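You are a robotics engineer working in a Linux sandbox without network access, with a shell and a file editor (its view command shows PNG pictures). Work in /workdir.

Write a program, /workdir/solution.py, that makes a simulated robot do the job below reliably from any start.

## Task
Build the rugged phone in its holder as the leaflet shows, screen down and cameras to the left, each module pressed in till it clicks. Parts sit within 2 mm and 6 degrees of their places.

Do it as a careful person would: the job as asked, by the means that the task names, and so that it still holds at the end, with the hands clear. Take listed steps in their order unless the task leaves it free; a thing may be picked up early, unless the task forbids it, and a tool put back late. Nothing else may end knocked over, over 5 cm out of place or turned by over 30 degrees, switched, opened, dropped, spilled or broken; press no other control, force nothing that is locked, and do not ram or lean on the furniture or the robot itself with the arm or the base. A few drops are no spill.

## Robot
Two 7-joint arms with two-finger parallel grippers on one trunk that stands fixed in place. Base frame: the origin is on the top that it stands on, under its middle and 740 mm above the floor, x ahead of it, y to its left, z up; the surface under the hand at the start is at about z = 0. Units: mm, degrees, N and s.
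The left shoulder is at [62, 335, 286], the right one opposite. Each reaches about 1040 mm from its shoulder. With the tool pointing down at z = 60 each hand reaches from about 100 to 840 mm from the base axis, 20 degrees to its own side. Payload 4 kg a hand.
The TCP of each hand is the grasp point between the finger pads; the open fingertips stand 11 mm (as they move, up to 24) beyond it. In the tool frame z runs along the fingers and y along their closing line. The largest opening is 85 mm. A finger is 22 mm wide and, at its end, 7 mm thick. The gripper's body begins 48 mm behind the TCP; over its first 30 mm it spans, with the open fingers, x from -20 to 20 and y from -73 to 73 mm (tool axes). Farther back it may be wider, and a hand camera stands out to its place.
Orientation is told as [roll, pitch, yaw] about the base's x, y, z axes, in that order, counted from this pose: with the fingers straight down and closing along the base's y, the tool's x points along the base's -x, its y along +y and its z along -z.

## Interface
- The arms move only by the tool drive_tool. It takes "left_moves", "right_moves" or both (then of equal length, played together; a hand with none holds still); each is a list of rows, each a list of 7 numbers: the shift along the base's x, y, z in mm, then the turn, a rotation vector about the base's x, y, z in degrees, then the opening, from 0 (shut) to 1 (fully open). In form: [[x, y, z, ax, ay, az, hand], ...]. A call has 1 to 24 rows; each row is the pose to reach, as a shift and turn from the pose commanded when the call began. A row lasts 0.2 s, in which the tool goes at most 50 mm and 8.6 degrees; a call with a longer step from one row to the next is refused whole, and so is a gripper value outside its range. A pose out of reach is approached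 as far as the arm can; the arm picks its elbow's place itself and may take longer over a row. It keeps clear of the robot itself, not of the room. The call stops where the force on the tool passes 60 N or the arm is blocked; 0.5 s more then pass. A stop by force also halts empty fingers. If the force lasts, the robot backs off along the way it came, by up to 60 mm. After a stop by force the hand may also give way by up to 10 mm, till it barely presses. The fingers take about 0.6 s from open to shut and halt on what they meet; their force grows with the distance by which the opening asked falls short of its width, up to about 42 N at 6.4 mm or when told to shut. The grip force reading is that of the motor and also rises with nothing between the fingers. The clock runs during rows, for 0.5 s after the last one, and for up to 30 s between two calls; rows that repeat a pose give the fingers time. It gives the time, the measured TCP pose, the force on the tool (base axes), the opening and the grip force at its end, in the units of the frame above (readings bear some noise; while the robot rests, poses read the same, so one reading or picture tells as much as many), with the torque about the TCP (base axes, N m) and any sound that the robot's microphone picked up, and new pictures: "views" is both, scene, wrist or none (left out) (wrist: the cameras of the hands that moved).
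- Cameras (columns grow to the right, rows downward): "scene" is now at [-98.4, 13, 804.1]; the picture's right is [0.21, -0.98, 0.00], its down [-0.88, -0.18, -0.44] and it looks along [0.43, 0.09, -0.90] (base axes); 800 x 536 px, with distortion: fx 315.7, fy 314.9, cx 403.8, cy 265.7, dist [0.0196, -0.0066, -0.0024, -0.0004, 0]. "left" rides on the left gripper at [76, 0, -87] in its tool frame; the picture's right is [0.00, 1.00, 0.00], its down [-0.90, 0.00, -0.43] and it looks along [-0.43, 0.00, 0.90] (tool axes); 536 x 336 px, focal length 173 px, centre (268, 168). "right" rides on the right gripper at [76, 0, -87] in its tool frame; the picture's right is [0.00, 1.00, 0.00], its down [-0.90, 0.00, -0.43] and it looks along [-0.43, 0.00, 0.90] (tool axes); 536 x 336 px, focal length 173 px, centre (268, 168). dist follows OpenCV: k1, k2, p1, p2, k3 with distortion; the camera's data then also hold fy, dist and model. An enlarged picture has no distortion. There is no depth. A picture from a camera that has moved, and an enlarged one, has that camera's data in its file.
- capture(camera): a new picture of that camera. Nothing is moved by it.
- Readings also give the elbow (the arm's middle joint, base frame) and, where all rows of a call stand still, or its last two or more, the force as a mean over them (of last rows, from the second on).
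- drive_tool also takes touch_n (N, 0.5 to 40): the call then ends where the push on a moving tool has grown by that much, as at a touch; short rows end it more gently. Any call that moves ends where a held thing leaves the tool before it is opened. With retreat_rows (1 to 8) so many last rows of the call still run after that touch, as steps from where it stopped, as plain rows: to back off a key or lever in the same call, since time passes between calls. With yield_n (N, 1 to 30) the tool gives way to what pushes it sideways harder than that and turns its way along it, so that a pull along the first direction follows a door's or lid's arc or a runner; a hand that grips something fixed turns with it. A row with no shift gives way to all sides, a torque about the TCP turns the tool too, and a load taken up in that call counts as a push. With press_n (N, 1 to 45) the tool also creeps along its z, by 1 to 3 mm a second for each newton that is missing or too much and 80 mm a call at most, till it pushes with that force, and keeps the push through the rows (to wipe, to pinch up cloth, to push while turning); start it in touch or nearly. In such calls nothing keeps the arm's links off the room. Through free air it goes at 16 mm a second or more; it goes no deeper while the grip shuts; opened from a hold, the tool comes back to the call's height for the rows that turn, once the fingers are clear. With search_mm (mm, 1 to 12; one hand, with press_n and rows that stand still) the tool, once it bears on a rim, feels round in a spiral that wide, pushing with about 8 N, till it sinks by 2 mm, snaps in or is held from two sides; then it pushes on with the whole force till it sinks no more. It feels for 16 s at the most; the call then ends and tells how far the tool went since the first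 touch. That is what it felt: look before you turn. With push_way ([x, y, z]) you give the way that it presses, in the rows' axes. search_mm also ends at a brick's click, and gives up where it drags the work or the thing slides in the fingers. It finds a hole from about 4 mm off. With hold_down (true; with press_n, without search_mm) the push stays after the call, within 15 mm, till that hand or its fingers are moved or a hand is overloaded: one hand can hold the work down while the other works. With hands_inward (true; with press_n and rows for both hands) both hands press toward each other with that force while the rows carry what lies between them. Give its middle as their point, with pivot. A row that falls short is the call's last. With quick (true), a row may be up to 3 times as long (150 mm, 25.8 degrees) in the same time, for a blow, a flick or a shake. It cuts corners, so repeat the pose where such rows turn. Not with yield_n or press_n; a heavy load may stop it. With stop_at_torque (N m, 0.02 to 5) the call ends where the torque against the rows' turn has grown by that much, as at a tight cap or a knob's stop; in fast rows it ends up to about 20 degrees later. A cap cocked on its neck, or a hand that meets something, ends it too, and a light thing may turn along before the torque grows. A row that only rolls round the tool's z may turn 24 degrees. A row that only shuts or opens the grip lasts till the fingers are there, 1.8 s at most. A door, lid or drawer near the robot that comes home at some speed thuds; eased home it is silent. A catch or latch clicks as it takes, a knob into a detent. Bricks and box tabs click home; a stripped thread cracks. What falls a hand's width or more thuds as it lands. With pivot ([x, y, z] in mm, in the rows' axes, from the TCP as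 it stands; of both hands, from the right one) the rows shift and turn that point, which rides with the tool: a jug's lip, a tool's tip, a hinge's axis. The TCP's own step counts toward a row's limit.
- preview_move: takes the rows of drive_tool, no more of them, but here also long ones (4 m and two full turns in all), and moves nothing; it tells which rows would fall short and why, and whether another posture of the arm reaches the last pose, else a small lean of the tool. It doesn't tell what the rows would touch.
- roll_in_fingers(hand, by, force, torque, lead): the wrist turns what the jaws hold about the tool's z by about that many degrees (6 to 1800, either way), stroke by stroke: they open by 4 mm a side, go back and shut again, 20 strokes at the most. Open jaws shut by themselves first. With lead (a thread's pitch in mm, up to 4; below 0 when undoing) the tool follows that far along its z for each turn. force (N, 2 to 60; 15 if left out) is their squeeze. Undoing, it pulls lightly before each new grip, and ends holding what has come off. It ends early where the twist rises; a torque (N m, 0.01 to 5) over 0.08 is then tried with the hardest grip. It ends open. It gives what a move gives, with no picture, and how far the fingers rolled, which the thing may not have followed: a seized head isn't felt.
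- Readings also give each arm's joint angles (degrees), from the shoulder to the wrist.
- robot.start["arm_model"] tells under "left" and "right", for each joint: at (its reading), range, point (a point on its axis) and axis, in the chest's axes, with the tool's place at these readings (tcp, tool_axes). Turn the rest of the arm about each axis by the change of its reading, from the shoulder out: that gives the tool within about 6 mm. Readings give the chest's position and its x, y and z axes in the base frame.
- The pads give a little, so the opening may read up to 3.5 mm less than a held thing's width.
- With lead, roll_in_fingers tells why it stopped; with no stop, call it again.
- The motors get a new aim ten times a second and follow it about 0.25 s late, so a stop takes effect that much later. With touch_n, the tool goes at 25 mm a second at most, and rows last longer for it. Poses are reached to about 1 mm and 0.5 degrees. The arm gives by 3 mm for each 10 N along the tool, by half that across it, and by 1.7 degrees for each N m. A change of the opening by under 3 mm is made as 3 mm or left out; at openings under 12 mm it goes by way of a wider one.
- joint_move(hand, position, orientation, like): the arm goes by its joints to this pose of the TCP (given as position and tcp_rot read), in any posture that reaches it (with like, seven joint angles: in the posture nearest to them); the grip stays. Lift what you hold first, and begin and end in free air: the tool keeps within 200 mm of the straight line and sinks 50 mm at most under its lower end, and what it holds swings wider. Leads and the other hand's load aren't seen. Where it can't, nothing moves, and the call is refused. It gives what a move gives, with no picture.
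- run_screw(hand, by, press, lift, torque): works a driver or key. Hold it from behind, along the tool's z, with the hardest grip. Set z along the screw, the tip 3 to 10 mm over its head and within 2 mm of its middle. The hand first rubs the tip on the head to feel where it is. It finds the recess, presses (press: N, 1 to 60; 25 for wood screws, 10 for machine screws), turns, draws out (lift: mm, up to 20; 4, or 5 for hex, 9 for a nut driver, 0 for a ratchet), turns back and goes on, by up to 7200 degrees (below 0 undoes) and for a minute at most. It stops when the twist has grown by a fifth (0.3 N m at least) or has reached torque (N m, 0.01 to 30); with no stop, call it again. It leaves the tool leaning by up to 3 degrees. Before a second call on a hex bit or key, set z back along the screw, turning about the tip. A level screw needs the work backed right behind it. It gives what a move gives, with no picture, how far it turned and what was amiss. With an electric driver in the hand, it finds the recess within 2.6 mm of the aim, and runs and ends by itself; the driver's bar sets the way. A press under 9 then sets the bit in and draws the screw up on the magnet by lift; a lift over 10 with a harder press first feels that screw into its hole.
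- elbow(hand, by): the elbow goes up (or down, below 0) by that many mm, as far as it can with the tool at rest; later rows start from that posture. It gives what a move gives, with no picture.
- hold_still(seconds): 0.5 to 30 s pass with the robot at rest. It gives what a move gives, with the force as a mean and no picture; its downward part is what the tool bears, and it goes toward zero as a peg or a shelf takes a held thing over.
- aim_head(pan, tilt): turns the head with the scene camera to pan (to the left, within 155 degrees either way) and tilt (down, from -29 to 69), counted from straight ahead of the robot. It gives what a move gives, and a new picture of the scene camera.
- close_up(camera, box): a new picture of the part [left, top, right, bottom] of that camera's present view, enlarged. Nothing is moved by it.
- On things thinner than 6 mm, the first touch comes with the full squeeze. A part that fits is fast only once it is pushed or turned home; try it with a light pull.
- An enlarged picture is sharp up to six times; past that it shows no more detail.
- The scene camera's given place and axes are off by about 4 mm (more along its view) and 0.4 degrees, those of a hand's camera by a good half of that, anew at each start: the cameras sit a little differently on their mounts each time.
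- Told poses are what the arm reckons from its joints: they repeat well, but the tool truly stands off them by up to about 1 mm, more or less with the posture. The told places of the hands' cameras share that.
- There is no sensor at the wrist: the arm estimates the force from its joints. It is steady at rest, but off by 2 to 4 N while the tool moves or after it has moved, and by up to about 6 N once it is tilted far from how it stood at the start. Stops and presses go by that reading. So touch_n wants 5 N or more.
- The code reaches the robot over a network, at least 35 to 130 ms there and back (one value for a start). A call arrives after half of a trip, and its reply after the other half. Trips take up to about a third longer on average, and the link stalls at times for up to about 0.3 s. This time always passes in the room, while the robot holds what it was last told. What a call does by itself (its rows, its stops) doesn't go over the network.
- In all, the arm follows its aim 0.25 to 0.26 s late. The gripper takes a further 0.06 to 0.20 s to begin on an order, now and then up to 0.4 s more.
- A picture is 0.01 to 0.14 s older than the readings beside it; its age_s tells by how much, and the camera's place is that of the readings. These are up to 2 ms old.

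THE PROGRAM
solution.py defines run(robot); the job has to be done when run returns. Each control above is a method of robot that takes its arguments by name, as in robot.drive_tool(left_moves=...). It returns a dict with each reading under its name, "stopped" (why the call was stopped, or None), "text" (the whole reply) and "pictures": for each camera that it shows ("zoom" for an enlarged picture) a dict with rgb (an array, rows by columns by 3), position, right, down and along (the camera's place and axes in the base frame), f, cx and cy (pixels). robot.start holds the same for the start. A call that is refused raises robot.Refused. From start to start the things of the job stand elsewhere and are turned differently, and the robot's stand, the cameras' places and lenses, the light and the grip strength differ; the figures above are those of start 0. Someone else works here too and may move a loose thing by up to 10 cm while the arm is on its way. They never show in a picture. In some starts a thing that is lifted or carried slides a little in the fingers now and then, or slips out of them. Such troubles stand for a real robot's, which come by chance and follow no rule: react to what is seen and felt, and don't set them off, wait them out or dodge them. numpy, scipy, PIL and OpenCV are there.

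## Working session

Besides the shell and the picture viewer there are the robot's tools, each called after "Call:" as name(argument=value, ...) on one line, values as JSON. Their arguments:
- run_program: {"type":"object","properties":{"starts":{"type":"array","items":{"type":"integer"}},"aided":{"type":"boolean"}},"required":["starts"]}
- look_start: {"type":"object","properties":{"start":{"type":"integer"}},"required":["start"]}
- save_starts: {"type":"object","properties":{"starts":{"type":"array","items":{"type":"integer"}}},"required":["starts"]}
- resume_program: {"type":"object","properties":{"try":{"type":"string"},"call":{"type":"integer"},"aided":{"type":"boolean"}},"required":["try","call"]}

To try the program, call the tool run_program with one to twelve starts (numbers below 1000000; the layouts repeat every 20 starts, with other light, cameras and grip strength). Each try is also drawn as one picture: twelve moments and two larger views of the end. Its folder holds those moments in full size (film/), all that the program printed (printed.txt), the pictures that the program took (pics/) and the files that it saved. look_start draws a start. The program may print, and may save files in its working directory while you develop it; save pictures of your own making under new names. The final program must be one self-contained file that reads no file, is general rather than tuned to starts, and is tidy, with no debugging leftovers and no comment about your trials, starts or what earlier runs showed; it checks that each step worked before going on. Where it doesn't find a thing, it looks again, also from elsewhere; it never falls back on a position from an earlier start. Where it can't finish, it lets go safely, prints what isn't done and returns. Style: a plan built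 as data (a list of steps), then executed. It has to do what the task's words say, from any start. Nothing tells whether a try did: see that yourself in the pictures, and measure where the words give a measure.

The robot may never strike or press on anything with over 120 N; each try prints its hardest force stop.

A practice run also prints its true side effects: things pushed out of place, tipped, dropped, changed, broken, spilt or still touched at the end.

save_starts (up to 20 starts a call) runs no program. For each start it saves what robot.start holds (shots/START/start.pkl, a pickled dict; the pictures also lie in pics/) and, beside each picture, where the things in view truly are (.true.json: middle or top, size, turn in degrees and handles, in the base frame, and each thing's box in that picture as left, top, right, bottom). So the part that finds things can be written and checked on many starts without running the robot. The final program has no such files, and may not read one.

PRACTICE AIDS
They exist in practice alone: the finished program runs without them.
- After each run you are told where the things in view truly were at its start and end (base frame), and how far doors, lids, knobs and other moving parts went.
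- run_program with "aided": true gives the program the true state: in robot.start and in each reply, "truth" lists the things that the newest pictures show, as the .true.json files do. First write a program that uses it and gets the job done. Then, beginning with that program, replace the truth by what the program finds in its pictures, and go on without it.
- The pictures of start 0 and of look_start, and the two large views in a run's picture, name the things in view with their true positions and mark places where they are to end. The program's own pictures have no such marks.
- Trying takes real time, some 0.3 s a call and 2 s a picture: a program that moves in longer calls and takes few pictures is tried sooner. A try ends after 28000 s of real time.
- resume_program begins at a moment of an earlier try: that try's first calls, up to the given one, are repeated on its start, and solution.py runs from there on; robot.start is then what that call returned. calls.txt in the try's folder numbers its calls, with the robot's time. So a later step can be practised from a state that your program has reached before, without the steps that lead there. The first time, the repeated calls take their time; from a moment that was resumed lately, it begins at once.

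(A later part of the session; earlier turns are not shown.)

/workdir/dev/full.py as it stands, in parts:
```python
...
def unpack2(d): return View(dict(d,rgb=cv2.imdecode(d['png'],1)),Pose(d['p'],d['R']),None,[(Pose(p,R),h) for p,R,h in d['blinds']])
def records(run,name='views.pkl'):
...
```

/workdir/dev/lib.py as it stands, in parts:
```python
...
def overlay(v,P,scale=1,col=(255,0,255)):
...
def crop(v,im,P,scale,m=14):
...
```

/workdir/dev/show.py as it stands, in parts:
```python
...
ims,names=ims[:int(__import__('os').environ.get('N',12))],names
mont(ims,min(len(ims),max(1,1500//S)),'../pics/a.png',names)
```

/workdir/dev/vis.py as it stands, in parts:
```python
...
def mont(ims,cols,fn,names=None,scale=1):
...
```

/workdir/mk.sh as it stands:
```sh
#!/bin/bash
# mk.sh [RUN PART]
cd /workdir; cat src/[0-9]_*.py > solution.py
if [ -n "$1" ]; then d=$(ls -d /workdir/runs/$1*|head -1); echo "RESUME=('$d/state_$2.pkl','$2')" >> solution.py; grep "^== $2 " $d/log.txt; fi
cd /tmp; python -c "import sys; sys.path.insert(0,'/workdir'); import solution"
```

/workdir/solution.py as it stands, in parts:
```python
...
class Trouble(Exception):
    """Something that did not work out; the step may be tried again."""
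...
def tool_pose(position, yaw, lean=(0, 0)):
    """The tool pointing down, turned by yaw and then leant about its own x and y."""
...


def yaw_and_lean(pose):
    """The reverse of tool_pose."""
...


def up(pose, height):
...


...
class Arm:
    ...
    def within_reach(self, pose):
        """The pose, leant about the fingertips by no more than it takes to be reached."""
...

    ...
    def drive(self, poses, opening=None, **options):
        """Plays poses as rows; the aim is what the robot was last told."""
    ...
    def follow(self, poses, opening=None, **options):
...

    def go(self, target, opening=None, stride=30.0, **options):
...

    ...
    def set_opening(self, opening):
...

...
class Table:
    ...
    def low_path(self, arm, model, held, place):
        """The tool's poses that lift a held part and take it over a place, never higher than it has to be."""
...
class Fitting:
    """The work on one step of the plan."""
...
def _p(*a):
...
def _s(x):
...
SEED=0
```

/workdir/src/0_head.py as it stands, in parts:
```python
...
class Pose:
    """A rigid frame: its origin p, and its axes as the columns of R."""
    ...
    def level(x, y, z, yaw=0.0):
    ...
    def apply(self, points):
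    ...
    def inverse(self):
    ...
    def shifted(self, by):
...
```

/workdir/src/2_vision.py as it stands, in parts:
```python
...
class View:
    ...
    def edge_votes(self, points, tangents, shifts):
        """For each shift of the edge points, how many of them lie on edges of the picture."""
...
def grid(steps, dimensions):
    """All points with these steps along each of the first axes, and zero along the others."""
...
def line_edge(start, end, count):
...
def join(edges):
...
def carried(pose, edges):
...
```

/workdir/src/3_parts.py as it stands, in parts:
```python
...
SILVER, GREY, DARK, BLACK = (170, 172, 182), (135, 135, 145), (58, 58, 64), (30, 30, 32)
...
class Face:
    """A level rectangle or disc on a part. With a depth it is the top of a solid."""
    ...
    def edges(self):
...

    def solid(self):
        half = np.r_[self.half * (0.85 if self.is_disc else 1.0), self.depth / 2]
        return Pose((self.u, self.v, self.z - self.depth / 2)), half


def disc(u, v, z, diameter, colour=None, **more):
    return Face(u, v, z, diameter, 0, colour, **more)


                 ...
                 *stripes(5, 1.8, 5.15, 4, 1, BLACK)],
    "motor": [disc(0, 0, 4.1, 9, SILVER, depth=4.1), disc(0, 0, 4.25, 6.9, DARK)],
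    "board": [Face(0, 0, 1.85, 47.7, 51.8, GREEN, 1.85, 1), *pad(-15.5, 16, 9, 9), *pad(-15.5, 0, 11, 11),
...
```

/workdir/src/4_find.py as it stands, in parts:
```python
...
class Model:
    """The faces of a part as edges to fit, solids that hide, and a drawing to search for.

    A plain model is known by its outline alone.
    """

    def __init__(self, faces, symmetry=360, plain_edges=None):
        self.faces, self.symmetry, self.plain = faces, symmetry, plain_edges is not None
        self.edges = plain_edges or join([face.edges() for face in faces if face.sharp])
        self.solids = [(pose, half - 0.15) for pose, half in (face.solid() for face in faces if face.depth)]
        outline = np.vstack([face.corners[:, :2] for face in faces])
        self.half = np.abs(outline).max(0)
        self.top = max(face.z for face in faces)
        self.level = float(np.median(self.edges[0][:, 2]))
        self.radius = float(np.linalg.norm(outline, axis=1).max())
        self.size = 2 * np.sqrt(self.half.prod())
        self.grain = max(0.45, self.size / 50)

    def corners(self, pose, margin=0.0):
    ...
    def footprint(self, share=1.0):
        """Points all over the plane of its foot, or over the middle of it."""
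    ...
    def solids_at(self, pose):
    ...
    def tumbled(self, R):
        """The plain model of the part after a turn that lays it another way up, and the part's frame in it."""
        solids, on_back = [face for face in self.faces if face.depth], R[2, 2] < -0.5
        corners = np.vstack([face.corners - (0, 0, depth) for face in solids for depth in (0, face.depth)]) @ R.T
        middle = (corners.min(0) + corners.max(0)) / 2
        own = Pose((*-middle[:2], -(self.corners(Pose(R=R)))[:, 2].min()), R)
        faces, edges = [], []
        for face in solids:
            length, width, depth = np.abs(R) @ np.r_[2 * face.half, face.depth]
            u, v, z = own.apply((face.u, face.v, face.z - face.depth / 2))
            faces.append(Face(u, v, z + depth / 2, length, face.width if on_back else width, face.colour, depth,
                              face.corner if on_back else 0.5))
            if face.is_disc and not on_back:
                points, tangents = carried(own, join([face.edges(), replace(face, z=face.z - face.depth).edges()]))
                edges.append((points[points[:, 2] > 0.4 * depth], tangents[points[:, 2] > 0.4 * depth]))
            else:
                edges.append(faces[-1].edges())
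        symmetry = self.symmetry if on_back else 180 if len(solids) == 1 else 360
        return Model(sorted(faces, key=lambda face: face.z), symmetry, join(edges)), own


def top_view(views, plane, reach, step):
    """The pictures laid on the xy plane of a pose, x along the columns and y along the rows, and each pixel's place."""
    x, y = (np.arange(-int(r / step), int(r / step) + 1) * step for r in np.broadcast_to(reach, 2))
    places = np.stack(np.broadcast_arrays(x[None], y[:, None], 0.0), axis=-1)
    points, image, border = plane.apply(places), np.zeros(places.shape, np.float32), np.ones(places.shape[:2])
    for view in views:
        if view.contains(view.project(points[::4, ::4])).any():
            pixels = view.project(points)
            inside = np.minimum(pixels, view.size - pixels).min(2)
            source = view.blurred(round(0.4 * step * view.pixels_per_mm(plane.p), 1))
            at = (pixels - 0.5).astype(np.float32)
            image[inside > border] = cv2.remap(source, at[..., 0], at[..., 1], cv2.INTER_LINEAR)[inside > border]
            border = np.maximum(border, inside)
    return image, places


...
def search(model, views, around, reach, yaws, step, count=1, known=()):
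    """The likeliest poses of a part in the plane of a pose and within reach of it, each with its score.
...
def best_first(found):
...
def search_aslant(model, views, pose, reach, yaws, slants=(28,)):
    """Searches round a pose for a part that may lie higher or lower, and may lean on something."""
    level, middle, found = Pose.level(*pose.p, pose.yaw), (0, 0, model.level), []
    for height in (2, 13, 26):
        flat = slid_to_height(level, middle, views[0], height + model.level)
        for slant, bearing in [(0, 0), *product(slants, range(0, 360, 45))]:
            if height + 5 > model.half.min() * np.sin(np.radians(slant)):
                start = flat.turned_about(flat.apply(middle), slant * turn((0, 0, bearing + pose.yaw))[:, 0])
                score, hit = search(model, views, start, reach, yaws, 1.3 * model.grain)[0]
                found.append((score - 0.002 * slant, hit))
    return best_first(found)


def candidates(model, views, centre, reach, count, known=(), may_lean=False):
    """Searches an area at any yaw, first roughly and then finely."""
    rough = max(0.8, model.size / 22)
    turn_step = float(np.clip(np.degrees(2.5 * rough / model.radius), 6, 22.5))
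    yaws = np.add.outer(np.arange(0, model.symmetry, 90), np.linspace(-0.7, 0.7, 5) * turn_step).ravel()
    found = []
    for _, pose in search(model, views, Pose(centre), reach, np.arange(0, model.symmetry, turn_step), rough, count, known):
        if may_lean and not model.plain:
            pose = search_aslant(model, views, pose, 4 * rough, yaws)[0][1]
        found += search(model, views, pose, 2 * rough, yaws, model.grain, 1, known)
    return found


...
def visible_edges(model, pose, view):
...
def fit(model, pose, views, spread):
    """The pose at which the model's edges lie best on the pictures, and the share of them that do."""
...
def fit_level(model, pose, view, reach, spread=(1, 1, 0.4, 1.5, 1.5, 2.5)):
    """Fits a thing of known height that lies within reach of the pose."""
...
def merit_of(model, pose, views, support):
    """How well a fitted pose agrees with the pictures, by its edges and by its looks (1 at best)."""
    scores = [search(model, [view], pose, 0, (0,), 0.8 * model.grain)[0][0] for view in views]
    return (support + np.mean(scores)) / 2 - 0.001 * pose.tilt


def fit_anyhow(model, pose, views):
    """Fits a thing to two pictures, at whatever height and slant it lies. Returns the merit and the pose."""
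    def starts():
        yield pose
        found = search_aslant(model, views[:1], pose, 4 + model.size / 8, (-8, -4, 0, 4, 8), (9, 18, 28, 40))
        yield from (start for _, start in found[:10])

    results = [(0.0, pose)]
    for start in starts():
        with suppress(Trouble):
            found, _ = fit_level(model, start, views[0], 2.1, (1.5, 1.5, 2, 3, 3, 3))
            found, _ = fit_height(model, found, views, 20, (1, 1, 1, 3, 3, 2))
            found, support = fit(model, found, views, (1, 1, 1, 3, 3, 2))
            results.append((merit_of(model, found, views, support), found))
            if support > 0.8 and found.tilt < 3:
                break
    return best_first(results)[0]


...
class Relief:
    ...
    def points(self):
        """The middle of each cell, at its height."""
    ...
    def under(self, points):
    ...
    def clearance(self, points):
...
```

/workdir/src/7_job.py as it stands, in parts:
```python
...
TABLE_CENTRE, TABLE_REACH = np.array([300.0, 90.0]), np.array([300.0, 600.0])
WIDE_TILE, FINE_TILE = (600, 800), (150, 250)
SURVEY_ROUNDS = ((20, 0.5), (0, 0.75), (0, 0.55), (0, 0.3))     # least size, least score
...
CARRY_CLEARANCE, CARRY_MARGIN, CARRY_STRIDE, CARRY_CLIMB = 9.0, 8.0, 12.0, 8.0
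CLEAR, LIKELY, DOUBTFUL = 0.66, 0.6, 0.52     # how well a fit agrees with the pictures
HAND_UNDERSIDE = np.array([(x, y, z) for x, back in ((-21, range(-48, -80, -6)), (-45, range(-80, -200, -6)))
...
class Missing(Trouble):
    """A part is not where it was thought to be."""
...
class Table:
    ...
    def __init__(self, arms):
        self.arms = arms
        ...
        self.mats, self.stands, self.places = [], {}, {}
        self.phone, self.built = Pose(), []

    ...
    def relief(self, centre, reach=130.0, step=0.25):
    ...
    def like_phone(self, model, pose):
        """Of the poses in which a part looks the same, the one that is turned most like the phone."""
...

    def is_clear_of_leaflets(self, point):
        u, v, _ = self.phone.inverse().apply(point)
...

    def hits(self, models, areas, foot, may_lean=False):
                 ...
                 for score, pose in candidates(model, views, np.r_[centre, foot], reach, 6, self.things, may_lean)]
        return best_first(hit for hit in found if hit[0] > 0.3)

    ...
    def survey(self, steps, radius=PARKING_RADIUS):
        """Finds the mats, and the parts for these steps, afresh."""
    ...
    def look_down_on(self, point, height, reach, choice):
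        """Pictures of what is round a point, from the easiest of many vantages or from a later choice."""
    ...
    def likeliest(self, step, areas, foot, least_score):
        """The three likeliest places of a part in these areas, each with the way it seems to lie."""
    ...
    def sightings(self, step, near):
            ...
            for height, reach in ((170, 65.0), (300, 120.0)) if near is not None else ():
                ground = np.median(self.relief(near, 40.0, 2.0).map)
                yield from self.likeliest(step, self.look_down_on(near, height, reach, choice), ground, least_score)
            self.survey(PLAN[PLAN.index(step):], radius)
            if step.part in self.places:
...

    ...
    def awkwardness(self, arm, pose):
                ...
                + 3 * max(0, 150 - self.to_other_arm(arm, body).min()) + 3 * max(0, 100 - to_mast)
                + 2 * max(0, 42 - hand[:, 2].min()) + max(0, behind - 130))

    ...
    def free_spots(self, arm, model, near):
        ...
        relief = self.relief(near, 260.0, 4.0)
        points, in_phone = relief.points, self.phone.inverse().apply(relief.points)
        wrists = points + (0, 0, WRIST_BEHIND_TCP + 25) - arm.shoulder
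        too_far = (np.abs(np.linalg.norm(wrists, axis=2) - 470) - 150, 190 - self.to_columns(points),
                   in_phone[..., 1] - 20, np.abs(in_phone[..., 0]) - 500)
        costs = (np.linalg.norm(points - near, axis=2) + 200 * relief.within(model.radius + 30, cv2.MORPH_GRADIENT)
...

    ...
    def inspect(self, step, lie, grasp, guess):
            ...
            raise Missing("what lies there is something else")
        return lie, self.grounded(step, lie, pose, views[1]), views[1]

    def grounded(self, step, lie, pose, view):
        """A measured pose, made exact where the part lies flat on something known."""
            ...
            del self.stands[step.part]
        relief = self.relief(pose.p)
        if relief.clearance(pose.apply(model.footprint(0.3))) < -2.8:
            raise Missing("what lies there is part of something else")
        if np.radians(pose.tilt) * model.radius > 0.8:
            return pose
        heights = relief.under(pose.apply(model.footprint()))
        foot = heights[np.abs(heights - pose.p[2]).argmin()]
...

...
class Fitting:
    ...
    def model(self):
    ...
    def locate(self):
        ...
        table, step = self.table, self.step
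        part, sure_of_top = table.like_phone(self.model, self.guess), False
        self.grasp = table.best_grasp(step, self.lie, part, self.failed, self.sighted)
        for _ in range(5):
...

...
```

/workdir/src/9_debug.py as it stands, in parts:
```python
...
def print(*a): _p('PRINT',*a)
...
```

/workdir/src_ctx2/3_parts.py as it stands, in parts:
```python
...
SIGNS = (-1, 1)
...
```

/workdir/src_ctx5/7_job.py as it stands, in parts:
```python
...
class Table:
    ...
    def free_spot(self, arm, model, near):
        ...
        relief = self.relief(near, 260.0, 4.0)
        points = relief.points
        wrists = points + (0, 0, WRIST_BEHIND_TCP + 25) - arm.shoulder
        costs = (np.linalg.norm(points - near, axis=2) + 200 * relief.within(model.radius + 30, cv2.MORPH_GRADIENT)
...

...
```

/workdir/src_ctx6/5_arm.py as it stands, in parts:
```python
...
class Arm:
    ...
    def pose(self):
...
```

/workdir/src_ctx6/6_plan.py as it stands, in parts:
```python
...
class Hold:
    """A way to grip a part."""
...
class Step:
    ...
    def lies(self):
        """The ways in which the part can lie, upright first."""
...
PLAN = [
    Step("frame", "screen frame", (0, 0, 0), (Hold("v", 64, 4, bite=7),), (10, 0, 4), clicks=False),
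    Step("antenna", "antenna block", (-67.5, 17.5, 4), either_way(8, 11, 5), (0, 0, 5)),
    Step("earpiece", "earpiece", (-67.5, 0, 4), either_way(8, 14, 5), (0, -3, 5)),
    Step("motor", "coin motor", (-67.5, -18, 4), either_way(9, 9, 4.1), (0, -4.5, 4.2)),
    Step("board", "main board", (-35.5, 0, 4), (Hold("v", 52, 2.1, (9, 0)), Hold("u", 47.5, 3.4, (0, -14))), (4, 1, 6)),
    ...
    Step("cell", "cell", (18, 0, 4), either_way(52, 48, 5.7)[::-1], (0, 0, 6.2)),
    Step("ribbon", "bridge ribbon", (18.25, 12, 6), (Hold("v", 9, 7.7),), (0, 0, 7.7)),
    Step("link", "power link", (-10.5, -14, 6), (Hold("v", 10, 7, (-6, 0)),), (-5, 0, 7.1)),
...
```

View /workdir/pics/a.png

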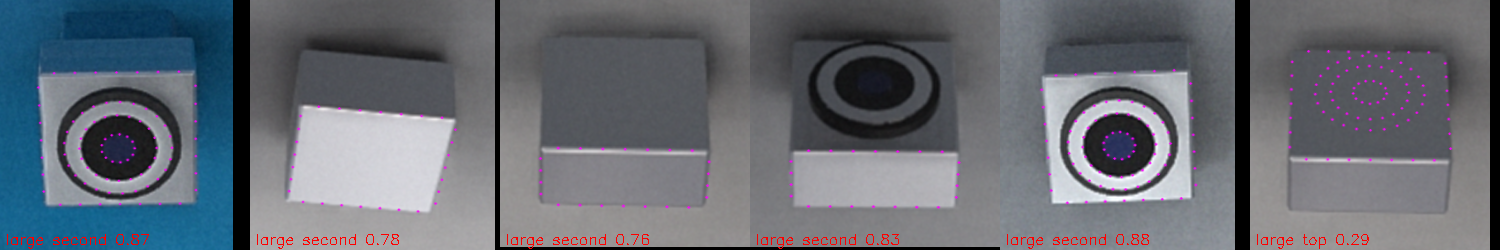

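```bash
cd /workdir; python - <<'E'
p='src/3_parts.py'; s=open(p).read()
old=s[s.index('    def solid(self):'):s.index('def disc(')]
new='''    def wireframe(self):
        """All edges of the solid under the face."""
        uprights = [] if self.is_disc else [line_edge(corner, corner - (0, 0, self.depth), 5) for corner in self.corners]
        return join([self.edges(), replace(self, z=self.z - self.depth).edges(), *uprights])

    def boxes(self):
        """Poses and half sizes of boxes that fill the solid under the face."""
        half = np.r_[self.half * (0.7 if self.is_disc else 1.0), self.depth / 2] - 0.15
        return [(Pose.level(self.u, self.v, self.z - self.depth / 2, yaw), half)
                for yaw in ((0, 30, 60) if self.is_disc else (0,))]


'''
s=s.replace(old,new); open(p,'w').write(s)

p='src/4_find.py'; s=open(p).read()
old=s[s.index('    A plain model is known'):s.index('        outline = np.vstack')]
new='''    A plain model is given the edges and solids of a tumbled part, and is known by its outline alone.
    """

    def __init__(self, faces, symmetry=360, edges=None, solids=None):
        self.faces, self.symmetry, self.plain = faces, symmetry, edges is not None
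        outlines = join([face.edges() for face in faces if face.sharp])
        self.edges = edges or outlines
        self.solids = solids or [box for face in faces if face.depth for box in face.boxes()]
'''
s=s.replace(old,new)
s=s.replace("np.median(self.edges[0][:, 2])","np.median(outlines[0][:, 2])")
s=s.replace('''        outline = np.vstack([face.corners[:, :2] for face in faces])
        self.half = np.abs(outline).max(0)''','''        corners = np.vstack([face.corners[:, :2] for face in faces])
        self.half = np.abs(corners).max(0)''').replace("np.linalg.norm(outline, axis=1).max()","np.linalg.norm(corners, axis=1).max()")
old=s[s.index('            if face.is_disc and not on_back:'):s.index('def top_view(')]
new='''            edges.append(carried(own, face.wireframe()) if face.is_disc else faces[-1].wireframe())
        symmetry = self.symmetry if on_back else 180 if len(solids) == 1 else 360
        return Model(sorted(faces, key=lambda face: face.z), symmetry, join(edges), self.solids_at(own)), own


'''
s=s.replace(old,new)
s=s.replace("return (support + np.mean(scores)) / 2 - 0.001 * pose.tilt","return (support + (max(scores) if model.plain else np.mean(scores))) / 2 - 0.001 * pose.tilt")
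open(p,'w').write(s)

p='src/6_plan.py'; s=open(p).read()
s=s.replace('''(Hold("v", 9, 7.7),), (0, 0, 7.7)),''','''(Hold("v", 9, 7.7), *[Hold("v", 10, 7, (34.75 * end, 0)) for end in SIGNS]),
         (0, 0, 7.7)),''')
open(p,'w').write(s)

p='src/7_job.py'; s=open(p).read()
s=s.replace("WIDE_TILE, FINE_TILE =","WORK_WIDTH = 500.0      # to either side of the holder; beyond it the table ends and furniture may stand\nWIDE_TILE, FINE_TILE =")
s=s.replace("self.phone, self.built = Pose(), []","self.phone, self.built = Pose((*TABLE_CENTRE, 0)), []")
s=s.replace("return best_first(hit for hit in found if hit[0] > 0.3)","return best_first(hit for hit in found if hit[0] > 0.3 and self.beyond_work(hit[2].p) < 0)")
s=s.replace('''    def is_clear_of_leaflets(''','''    def beyond_work(self, points):
        return np.abs(points[..., 1] - self.phone.p[1]) - WORK_WIDTH

    def is_clear_of_leaflets(''')
s=s.replace("+ 2 * max(0, 42 - hand[:, 2].min()) + max(0, behind - 130))","+ 2 * max(0, 42 - hand[:, 2].min()) + max(0, behind - 130) + 3 * max(0, self.beyond_work(body).max()))")
s=s.replace('''        points, in_phone = relief.points, self.phone.inverse().apply(relief.points)
''','''        points = relief.points
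''').replace("in_phone[..., 1] - 20, np.abs(in_phone[..., 0]) - 500)","self.phone.inverse().apply(points)[..., 1] - 20, self.beyond_work(points) + 40)")
old=s[s.index('                ground = np.median'):s.index('            self.survey(PLAN[PLAN')]
new='''                with suppress(Trouble):
                    ground = np.median(self.relief(near, 40.0, 2.0).map)
                    yield from self.likeliest(step, self.look_down_on(near, height, reach, choice), ground, least_score)
'''
s=s.replace(old,new)
s=s.replace('''        return lie, self.grounded(step, lie, pose, views[1]), views[1]''','''        sunk = -self.relief(pose.p).clearance(pose.apply(lie.model.footprint(0.3)))
        if sunk > 2.8 and (lie.tumbled or merit < SURE):
            raise Missing("what lies there is part of something else")
        return lie, self.grounded(step, lie, pose, views[1]), views[1]''')
s=s.replace('''        relief = self.relief(pose.p)
        if relief.clearance(pose.apply(model.footprint(0.3))) < -2.8:
            raise Missing("what lies there is part of something else")
''','').replace("heights = relief.under(pose.apply(model.footprint()))","heights = self.relief(pose.p).under(pose.apply(model.footprint()))")
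s=s.replace("CLEAR, LIKELY, DOUBTFUL = 0.66, 0.6, 0.52 ","SURE, CLEAR, LIKELY, DOUBTFUL = 0.74, 0.66, 0.6, 0.52 ")
s=s.replace('''        part, sure_of_top = table.like_phone(self.model, self.guess), False
''','''        part, sure_of_top, self.guess = table.like_phone(self.model, self.guess), False, None
''')
open(p,'w').write(s)
E
./mk.sh; cat > dev/f5.py <<'E'
from full import *
from multiprocessing import Pool
def one(a):
    run,part=a
    R=records(run); out=[]; st=[s for s in PLAN if s.part==part][0]
    for k,r in enumerate(R):
        if r['tag']=='second' and R[k-1]['tag']=='first' and r['part']==part:
            F=[Face(*f) for f in R[k-1]['faces']]
            e=min(st.lies,key=lambda l:abs(l.model.top-max(f.z for f in F))+abs(len(l.model.faces)-len(F))+abs(l.model.faces[0].length-F[0].length))
            V=[unpack2(v) for v in r['views']]; g=Pose(R[k-1]['p'],R[k-1]['R']); t=time.time()
            fits={}
            for i,lie in enumerate(st.lies):
                sc,p=candidates(lie.model,V[:1],g.p,7,1)[0]
                me,P=fit_anyhow(lie.model,g if lie is e else p,V)
                fits[i]='%s%d: %.2f/%.2f z%.0f t%.0f'%('*' if lie is e else '',i,sc,me,P.p[2],P.tilt)
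            out.append(f'{run} {part} {np.round(g.p[:2])} '+' | '.join(fits.values()))
    return out
if __name__=='__main__':
    cv2.setNumThreads(1)
    with Pool(2) as p: print('\n'.join(sum(p.map(one,[a.split(':') for a in sys.argv[1:]]),[])))
E
cd dev; python f5.py 029_start1:motor 029_start30:large 023_start30:reader 023_start34:shield
```

```text
029_start1 motor [202. 481.] *0: 0.97/0.86 z14 t3 | 1: 0.80/0.74 z13 t0 | 2: 0.29/0.36 z15 t43
029_start1 motor [209. 480.] 0: 0.18/0.47 z4 t12 | 1: 0.50/0.50 z2 t1 | *2: 0.52/0.60 z6 t18
029_start1 motor [209. 480.] 0: 0.18/0.50 z2 t7 | 1: 0.50/0.55 z2 t4 | *2: 0.50/0.52 z6 t40
029_start1 motor [322. 332.] 0: 0.24/0.25 z3 t36 | *1: 0.49/0.39 z2 t20 | 2: 0.52/0.29 z10 t9
029_start1 motor [ 113. -438.] *0: 0.40/0.26 z9 t24 | 1: 0.35/0.25 z14 t10 | 2: 0.66/0.55 z17 t28
029_start1 motor [340. 210.] 0: 0.12/0.34 z3 t4 | 1: 0.28/0.27 z47 t10 | *2: 0.60/0.57 z17 t6
029_start1 motor [ 107. -441.] *0: 0.41/0.26 z7 t22 | 1: 0.35/0.27 z4 t4 | 2: 0.65/0.61 z19 t28
029_start1 motor [209. 480.] 0: 0.19/0.49 z3 t12 | 1: 0.50/0.40 z14 t48 | *2: 0.52/0.53 z6 t40
029_start1 motor [210. 474.] 0: 0.18/0.44 z3 t11 | 1: 0.50/0.43 z8 t29 | *2: 0.51/0.56 z6 t18
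029_start1 motor [188. 354.] 0: 0.27/0.38 z3 t29 | *1: 0.50/0.42 z2 t16 | 2: 0.48/0.36 z-3 t9
029_start1 motor [209. 555.] 0: 0.22/0.19 z21 t8 | *1: 0.43/0.24 z25 t15 | 2: 0.54/0.30 z23 t1
029_start30 large [297. 278.] *0: 0.89/0.87 z15 t1 | 1: 0.64/0.65 z13 t4 | 2: 0.30/0.40 z13 t41
029_start30 large [353.  99.] 0: 0.26/0.14 z1 t5 | *1: 0.58/0.79 z-0 t2 | 2: 0.49/0.54 z-6 t4
029_start30 large [399. 123.] 0: 0.30/0.14 z3 t1 | 1: 0.38/0.44 z-14 t4 | *2: 0.65/0.69 z1 t1
029_start30 large [399. 123.] 0: 0.30/0.26 z1 t3 | 1: 0.48/0.55 z3 t29 | *2: 0.71/0.81 z1 t1
029_start30 large [396. 118.] *0: 0.88/0.88 z2 t3 | 1: 0.50/0.67 z-3 t0 | 2: 0.29/0.41 z-1 t38
023_start30 reader [338. 183.] *0: 0.93/0.93 z14 t0 | 1: 0.81/0.77 z14 t1 | 2: 0.34/0.28 z23 t28
023_start30 reader [374.  26.] *0: 0.74/0.41 z32 t5 | 1: 0.74/0.56 z-4 t27 | 2: 0.34/0.26 z18 t8
023_start30 reader [356.  25.] *0: 0.52/0.48 z32 t11 | 1: 0.79/0.62 z20 t6 | 2: 0.51/0.47 z21 t6
023_start30 reader [356.  28.] *0: 0.66/0.54 z33 t5 | 1: 0.87/0.66 z7 t8 | 2: 0.55/0.51 z27 t18
023_start30 reader [350. 162.] *0: 0.44/0.46 z5 t1 | 1: 0.82/0.80 z5 t2 | 2: 0.38/0.24 z-11 t5
023_start30 reader [356.  28.] *0: 0.66/0.54 z32 t1 | 1: 0.86/0.63 z26 t8 | 2: 0.49/0.56 z20 t3
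023_start30 reader [373.  28.] *0: 0.82/0.41 z31 t6 | 1: 0.49/0.58 z-6 t25 | 2: 0.32/0.25 z17 t10
023_start34 shield [315. 354.] *0: 0.95/0.83 z13 t0 | 1: 0.86/0.75 z13 t0 | 2: 0.62/0.54 z15 t4 | 3: 0.49/0.58 z5 t19
023_start34 shield [367. 258.] *0: 0.72/0.44 z26 t11 | 1: 0.61/0.50 z23 t18 | 2: 0.61/0.55 z36 t2 | 3: 0.58/0.56 z29 t13
023_start34 shield [367. 258.] *0: 0.72/0.43 z26 t11 | 1: 0.61/0.47 z12 t11 | 2: 0.62/0.51 z13 t7 | 3: 0.59/0.64 z37 t25
023_start34 shield [380. 258.] *0: 0.62/0.42 z21 t9 | 1: 0.47/0.47 z10 t27 | 2: 0.61/0.56 z42 t21 | 3: 0.59/0.61 z32 t17
023_start34 shield [ 551. -175.] *0: 0.46/0.28 z-16 t33 | 1: 0.35/0.39 z26 t5 | 2: 0.26/0.33 z23 t8 | 3: 0.25/0.31 z25 t18
023_start34 shield [ 552. -146.] *0: 0.47/0.28 z1 t8 | 1: 0.34/0.32 z4 t8 | 2: 0.21/0.18 z35 t8 | 3: 0.08/0.33 z-2 t25
023_start34 shield [340. 235.] *0: 0.68/0.44 z22 t10 | 1: 0.54/0.41 z-17 t11 | 2: 0.66/0.54 z10 t2 | 3: 0.66/0.56 z31 t10
023_start34 shield [381. 258.] *0: 0.58/0.39 z21 t9 | 1: 0.46/0.48 z29 t42 | 2: 0.63/0.70 z36 t12 | 3: 0.60/0.65 z41 t12
023_start34 shield [ 596. -157.] *0: 0.43/0.20 z0 t2 | 1: 0.19/0.23 z20 t22 | 2: 0.48/0.40 z19 t12 | 3: 0.47/0.42 z18 t14
```

```bash
cd /workdir/dev; cat > f6.py <<'E'
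from full import *
from lib import overlay,crop
R=[r for r in records('029_start1') if r['part']=='motor' and r['tag']=='second']
st=PLAN[3]; m=st.lies[2].model; ims=[]
for r in (R[1],R[2],R[7]):
    V=[unpack2(v) for v in r['views']]; res=[]
    for yaw in range(-20,50,7):
        g=Pose.level(211,477,5,yaw+180)
        sh=grid(np.arange(-4,4.1,.3),2); votes=sum(v.edge_votes(*carried(g,visible_edges(m,g,v)),sh) for v in V)
        f,s=fit(m,g.shifted(sh[votes.argmax()]),V,(1,1,.5,.5,.5,4)); res.append((s,f))
    s,f=best_first(res)[0]; print(s,f.p,f.yaw,[search(m,[v],f,0,(0,),.36)[0][0] for v in V], fit_level(st.model,f@st.lies[2].own,V[1],0.9,(1,1,1,3,3,3))[1])
    for v in V:
        im=crop(v,overlay(v,f.apply(visible_edges(m,f,v)[0]),2),m.corners(f),2,25); k=250/max(im.shape[:2]); ims.append(cv2.resize(im,None,fx=k,fy=k))
mont(ims,6,'../pics/a.png',['']*6)
E
python f6.py
```

```text
0.6785714285714286 [211.02 477.27   5.39] -167.24469615157125 [0.4938942790031433, 0.15271323919296265] 0.9574468085106383
0.6547619047619048 [210.92 477.13   5.28] -167.17682041663824 [0.46840307116508484, 0.1909569352865219] 0.9787234042553191
0.6626506024096386 [210.86 477.28   5.29] -167.3282538853873 [0.49487707018852234, 0.14800526201725006] 0.9574468085106383
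```

View /workdir/pics/a.png

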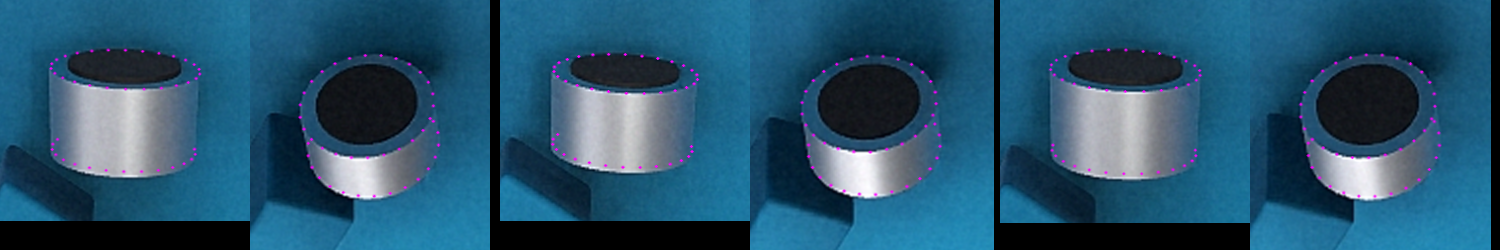

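```bash
cd /workdir; python - <<'E'
p='src/3_parts.py'; s=open(p).read()
s=s.replace('disc(0, 0, 4.1, 9, SILVER, depth=4.1)','disc(0, 0, 4.1, 9, SILVER, depth=4.45)')
open(p,'w').write(s)
p='src/4_find.py'; s=open(p).read()
s=s.replace('''    """Searches round a pose for a part that may lie higher or lower, and may lean on something."""''','''    """Searches round a pose for a part that may lie higher or lower and, if upright, may lean on something."""''')
s=s.replace("*product(slants, range(0, 360, 45))]:","*product(() if model.plain else slants, range(0, 360, 45))]:")
s=s.replace("        if may_lean and not model.plain:\n","        if may_lean:\n")
s=s.replace("/ 2 - 0.001 * pose.tilt","/ 2 - 0.001 * pose.tilt")
open(p,'w').write(s)
E
./mk.sh; cd dev; sed -i 's/g=Pose(R\[k-1\]\[.p.\],R\[k-1\]\[.R.\]); t=time.time()/g=Pose(R[k-1]["p"],R[k-1]["R"]); g=search_aslant(e.model,V[:1],g,6,np.linspace(-10,10,5))[0][1]/' f5.py; python f5.py 029_start1:motor 029_start30:large | cut -d' ' -f2-; sed -n '/def locate/,/no clear way/p' ../src/7_job.py
```

```text
motor [202. 481.] *0: 0.97/0.85 z14 t3 | 1: 0.80/0.73 z13 t1 | 2: 0.33/0.29 z13 t4
motor [210. 477.] 0: 0.18/0.49 z3 t14 | 1: 0.50/0.50 z2 t0 | *2: 0.57/0.70 z5 t0
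motor [210. 477.] 0: 0.18/0.50 z2 t6 | 1: 0.51/0.50 z2 t4 | *2: 0.56/0.70 z5 t0
motor [323. 332.] 0: 0.24/0.26 z2 t26 | *1: 0.48/0.34 z-0 t5 | 2: 0.52/0.27 z11 t0
motor [ 109. -440.] *0: 0.41/0.26 z9 t23 | 1: 0.36/0.26 z24 t3 | 2: 0.65/0.52 z-6 t0
motor [340. 209.] 0: 0.12/0.33 z3 t2 | 1: 0.28/0.27 z46 t6 | *2: 0.59/0.52 z17 t8
motor [ 105. -441.] *0: 0.41/0.28 z9 t37 | 1: 0.35/0.24 z14 t4 | 2: 0.65/0.53 z-4 t1
motor [210. 477.] 0: 0.18/0.50 z3 t12 | 1: 0.51/0.49 z2 t3 | *2: 0.57/0.71 z5 t0
motor [210. 477.] 0: 0.17/0.44 z3 t11 | 1: 0.49/0.51 z2 t6 | *2: 0.57/0.71 z5 t0
motor [172. 359.] 0: 0.26/0.32 z3 t23 | *1: 0.49/0.42 z1 t11 | 2: 0.42/0.32 z-2 t1
motor [213. 552.] 0: 0.22/0.18 z21 t1 | *1: 0.43/0.29 z25 t2 | 2: 0.54/0.24 z23 t1
large [297. 278.] *0: 0.89/0.87 z15 t1 | 1: 0.64/0.65 z13 t1 | 2: 0.30/0.34 z9 t1
large [355. 102.] 0: 0.25/0.14 z-18 t13 | *1: 0.63/0.78 z0 t2 | 2: 0.51/0.51 z-7 t1
large [399. 123.] 0: 0.31/0.15 z4 t7 | 1: 0.38/0.39 z6 t7 | *2: 0.63/0.69 z1 t1
large [399. 122.] 0: 0.30/0.43 z0 t6 | 1: 0.49/0.49 z6 t2 | *2: 0.70/0.81 z1 t1
large [396. 118.] *0: 0.88/0.87 z2 t3 | 1: 0.50/0.67 z-3 t0 | 2: 0.29/0.30 z3 t2
    def locate(self):
        """Chooses a grasp, and measures the phone and the part with the hand turned that way."""
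        table, step = self.table, self.step
        part, sure_of_top, self.guess = table.like_phone(self.model, self.guess), False, None
        self.grasp = table.best_grasp(step, self.lie, part, self.failed, self.sighted)
        for _ in range(5):
            way, expected = self.grasp.way, self.lie
            if way != self.sighted and not expected.tumbled:
                table.sight_phone(step, self.grasp)
                self.sighted = way
            self.lie, part, view = table.inspect(step, expected, self.grasp, part)
            if self.lie is not expected:
                part = table.like_phone(self.model, part)
            elif expected.may_face_away and not sure_of_top:
                sure_of_top = True
                top = fit_level(step.model, part @ expected.own, view, 0.9, (1, 1, 1, 3, 3, 3))[1]
                table.log("top", step, self.arm, [view], part @ expected.own, top)
                if top < CLEAR:
                    part, way = part @ Pose.level(0, 0, 0, 180), None
            self.guess, self.last_seen = part, part.p
            self.grasp = table.best_grasp(step, self.lie, part, self.failed, way)
            if self.grasp.way == way:
                return part
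        raise Trouble("there is no clear way to take it")
```

```bash
cd /workdir; cat > exp/tumble.py <<'E'

# ---- experiment: make parts tumble; go on with the next part after a failure
_rng=[None]; _todo={}; TUMBLE_P=0.6; SEED=0
TUMBLE=('antenna','earpiece','motor','speaker','card','shield','small','medium','large','ribbon','link','coil','grip','reader','window')
_i5=Fitting.__init__
def _i6(self,table,step):
    _i5(self,table,step); st=table.arms[0].robot.start
    if _rng[0] is None: _rng[0]=np.random.default_rng(int(abs(st['left_position'][0]*1000+st['right_position'][1]*77))+SEED)
    _todo[step.part]=step.part in TUMBLE and _rng[0].random()<TUMBLE_P
    if _todo[step.part]: self.lie=replace(self.lie,pitch=-24)
Fitting.__init__=_i6
_carry=Fitting.carry_over
def _carry2(self,place):
    arm,rng=self.arm,_rng[0]
    if not _todo.get(self.step.part): return _carry(self,place)
    _todo[self.step.part]=False
    poses=self.table.low_path(arm,self.model,self.held,place)
    k=int(rng.integers(2,len(poses))); aim=arm.opening_aim
    arm.follow(poses[:k+1])
    tips=arm.aim.apply((0,0,20)); yaw=yaw_and_lean(arm.aim)[0]
    g=self.table.relief(tips).under(tips+grid(np.arange(-70,71,3),2)).max()
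    arm.go(arm.within_reach(up(arm.aim,25)))
    T=tool_pose((*tips[:2],max(g+8,tips[2]+3)),yaw,(0,rng.uniform(55,66)))@Pose((11,0,-20))
    arm.go(arm.within_reach(T))
    _p('DROP',self.step.part,k,len(poses),_s(arm.pose@self.held),'phone uv',np.round(self.table.phone.inverse().apply((arm.pose@self.held).p)))
    arm.set_opening(aim+7); arm.drive([up(arm.aim,15)]*3); arm.set_opening(aim)
    raise Trouble('dropped on purpose')
Fitting.carry_over=_carry2
_co2=Fitting.carry_out
def _co3(self):
    try: _co2(self)
    except Trouble as t:
        _p('PRINT Stopped at',self.step.part+':',t)
        if self.step.part not in TUMBLE: raise
Fitting.carry_out=_co3
E
./mk.sh; cat exp/tumble.py >> solution.py
```

```text
(no output)
```

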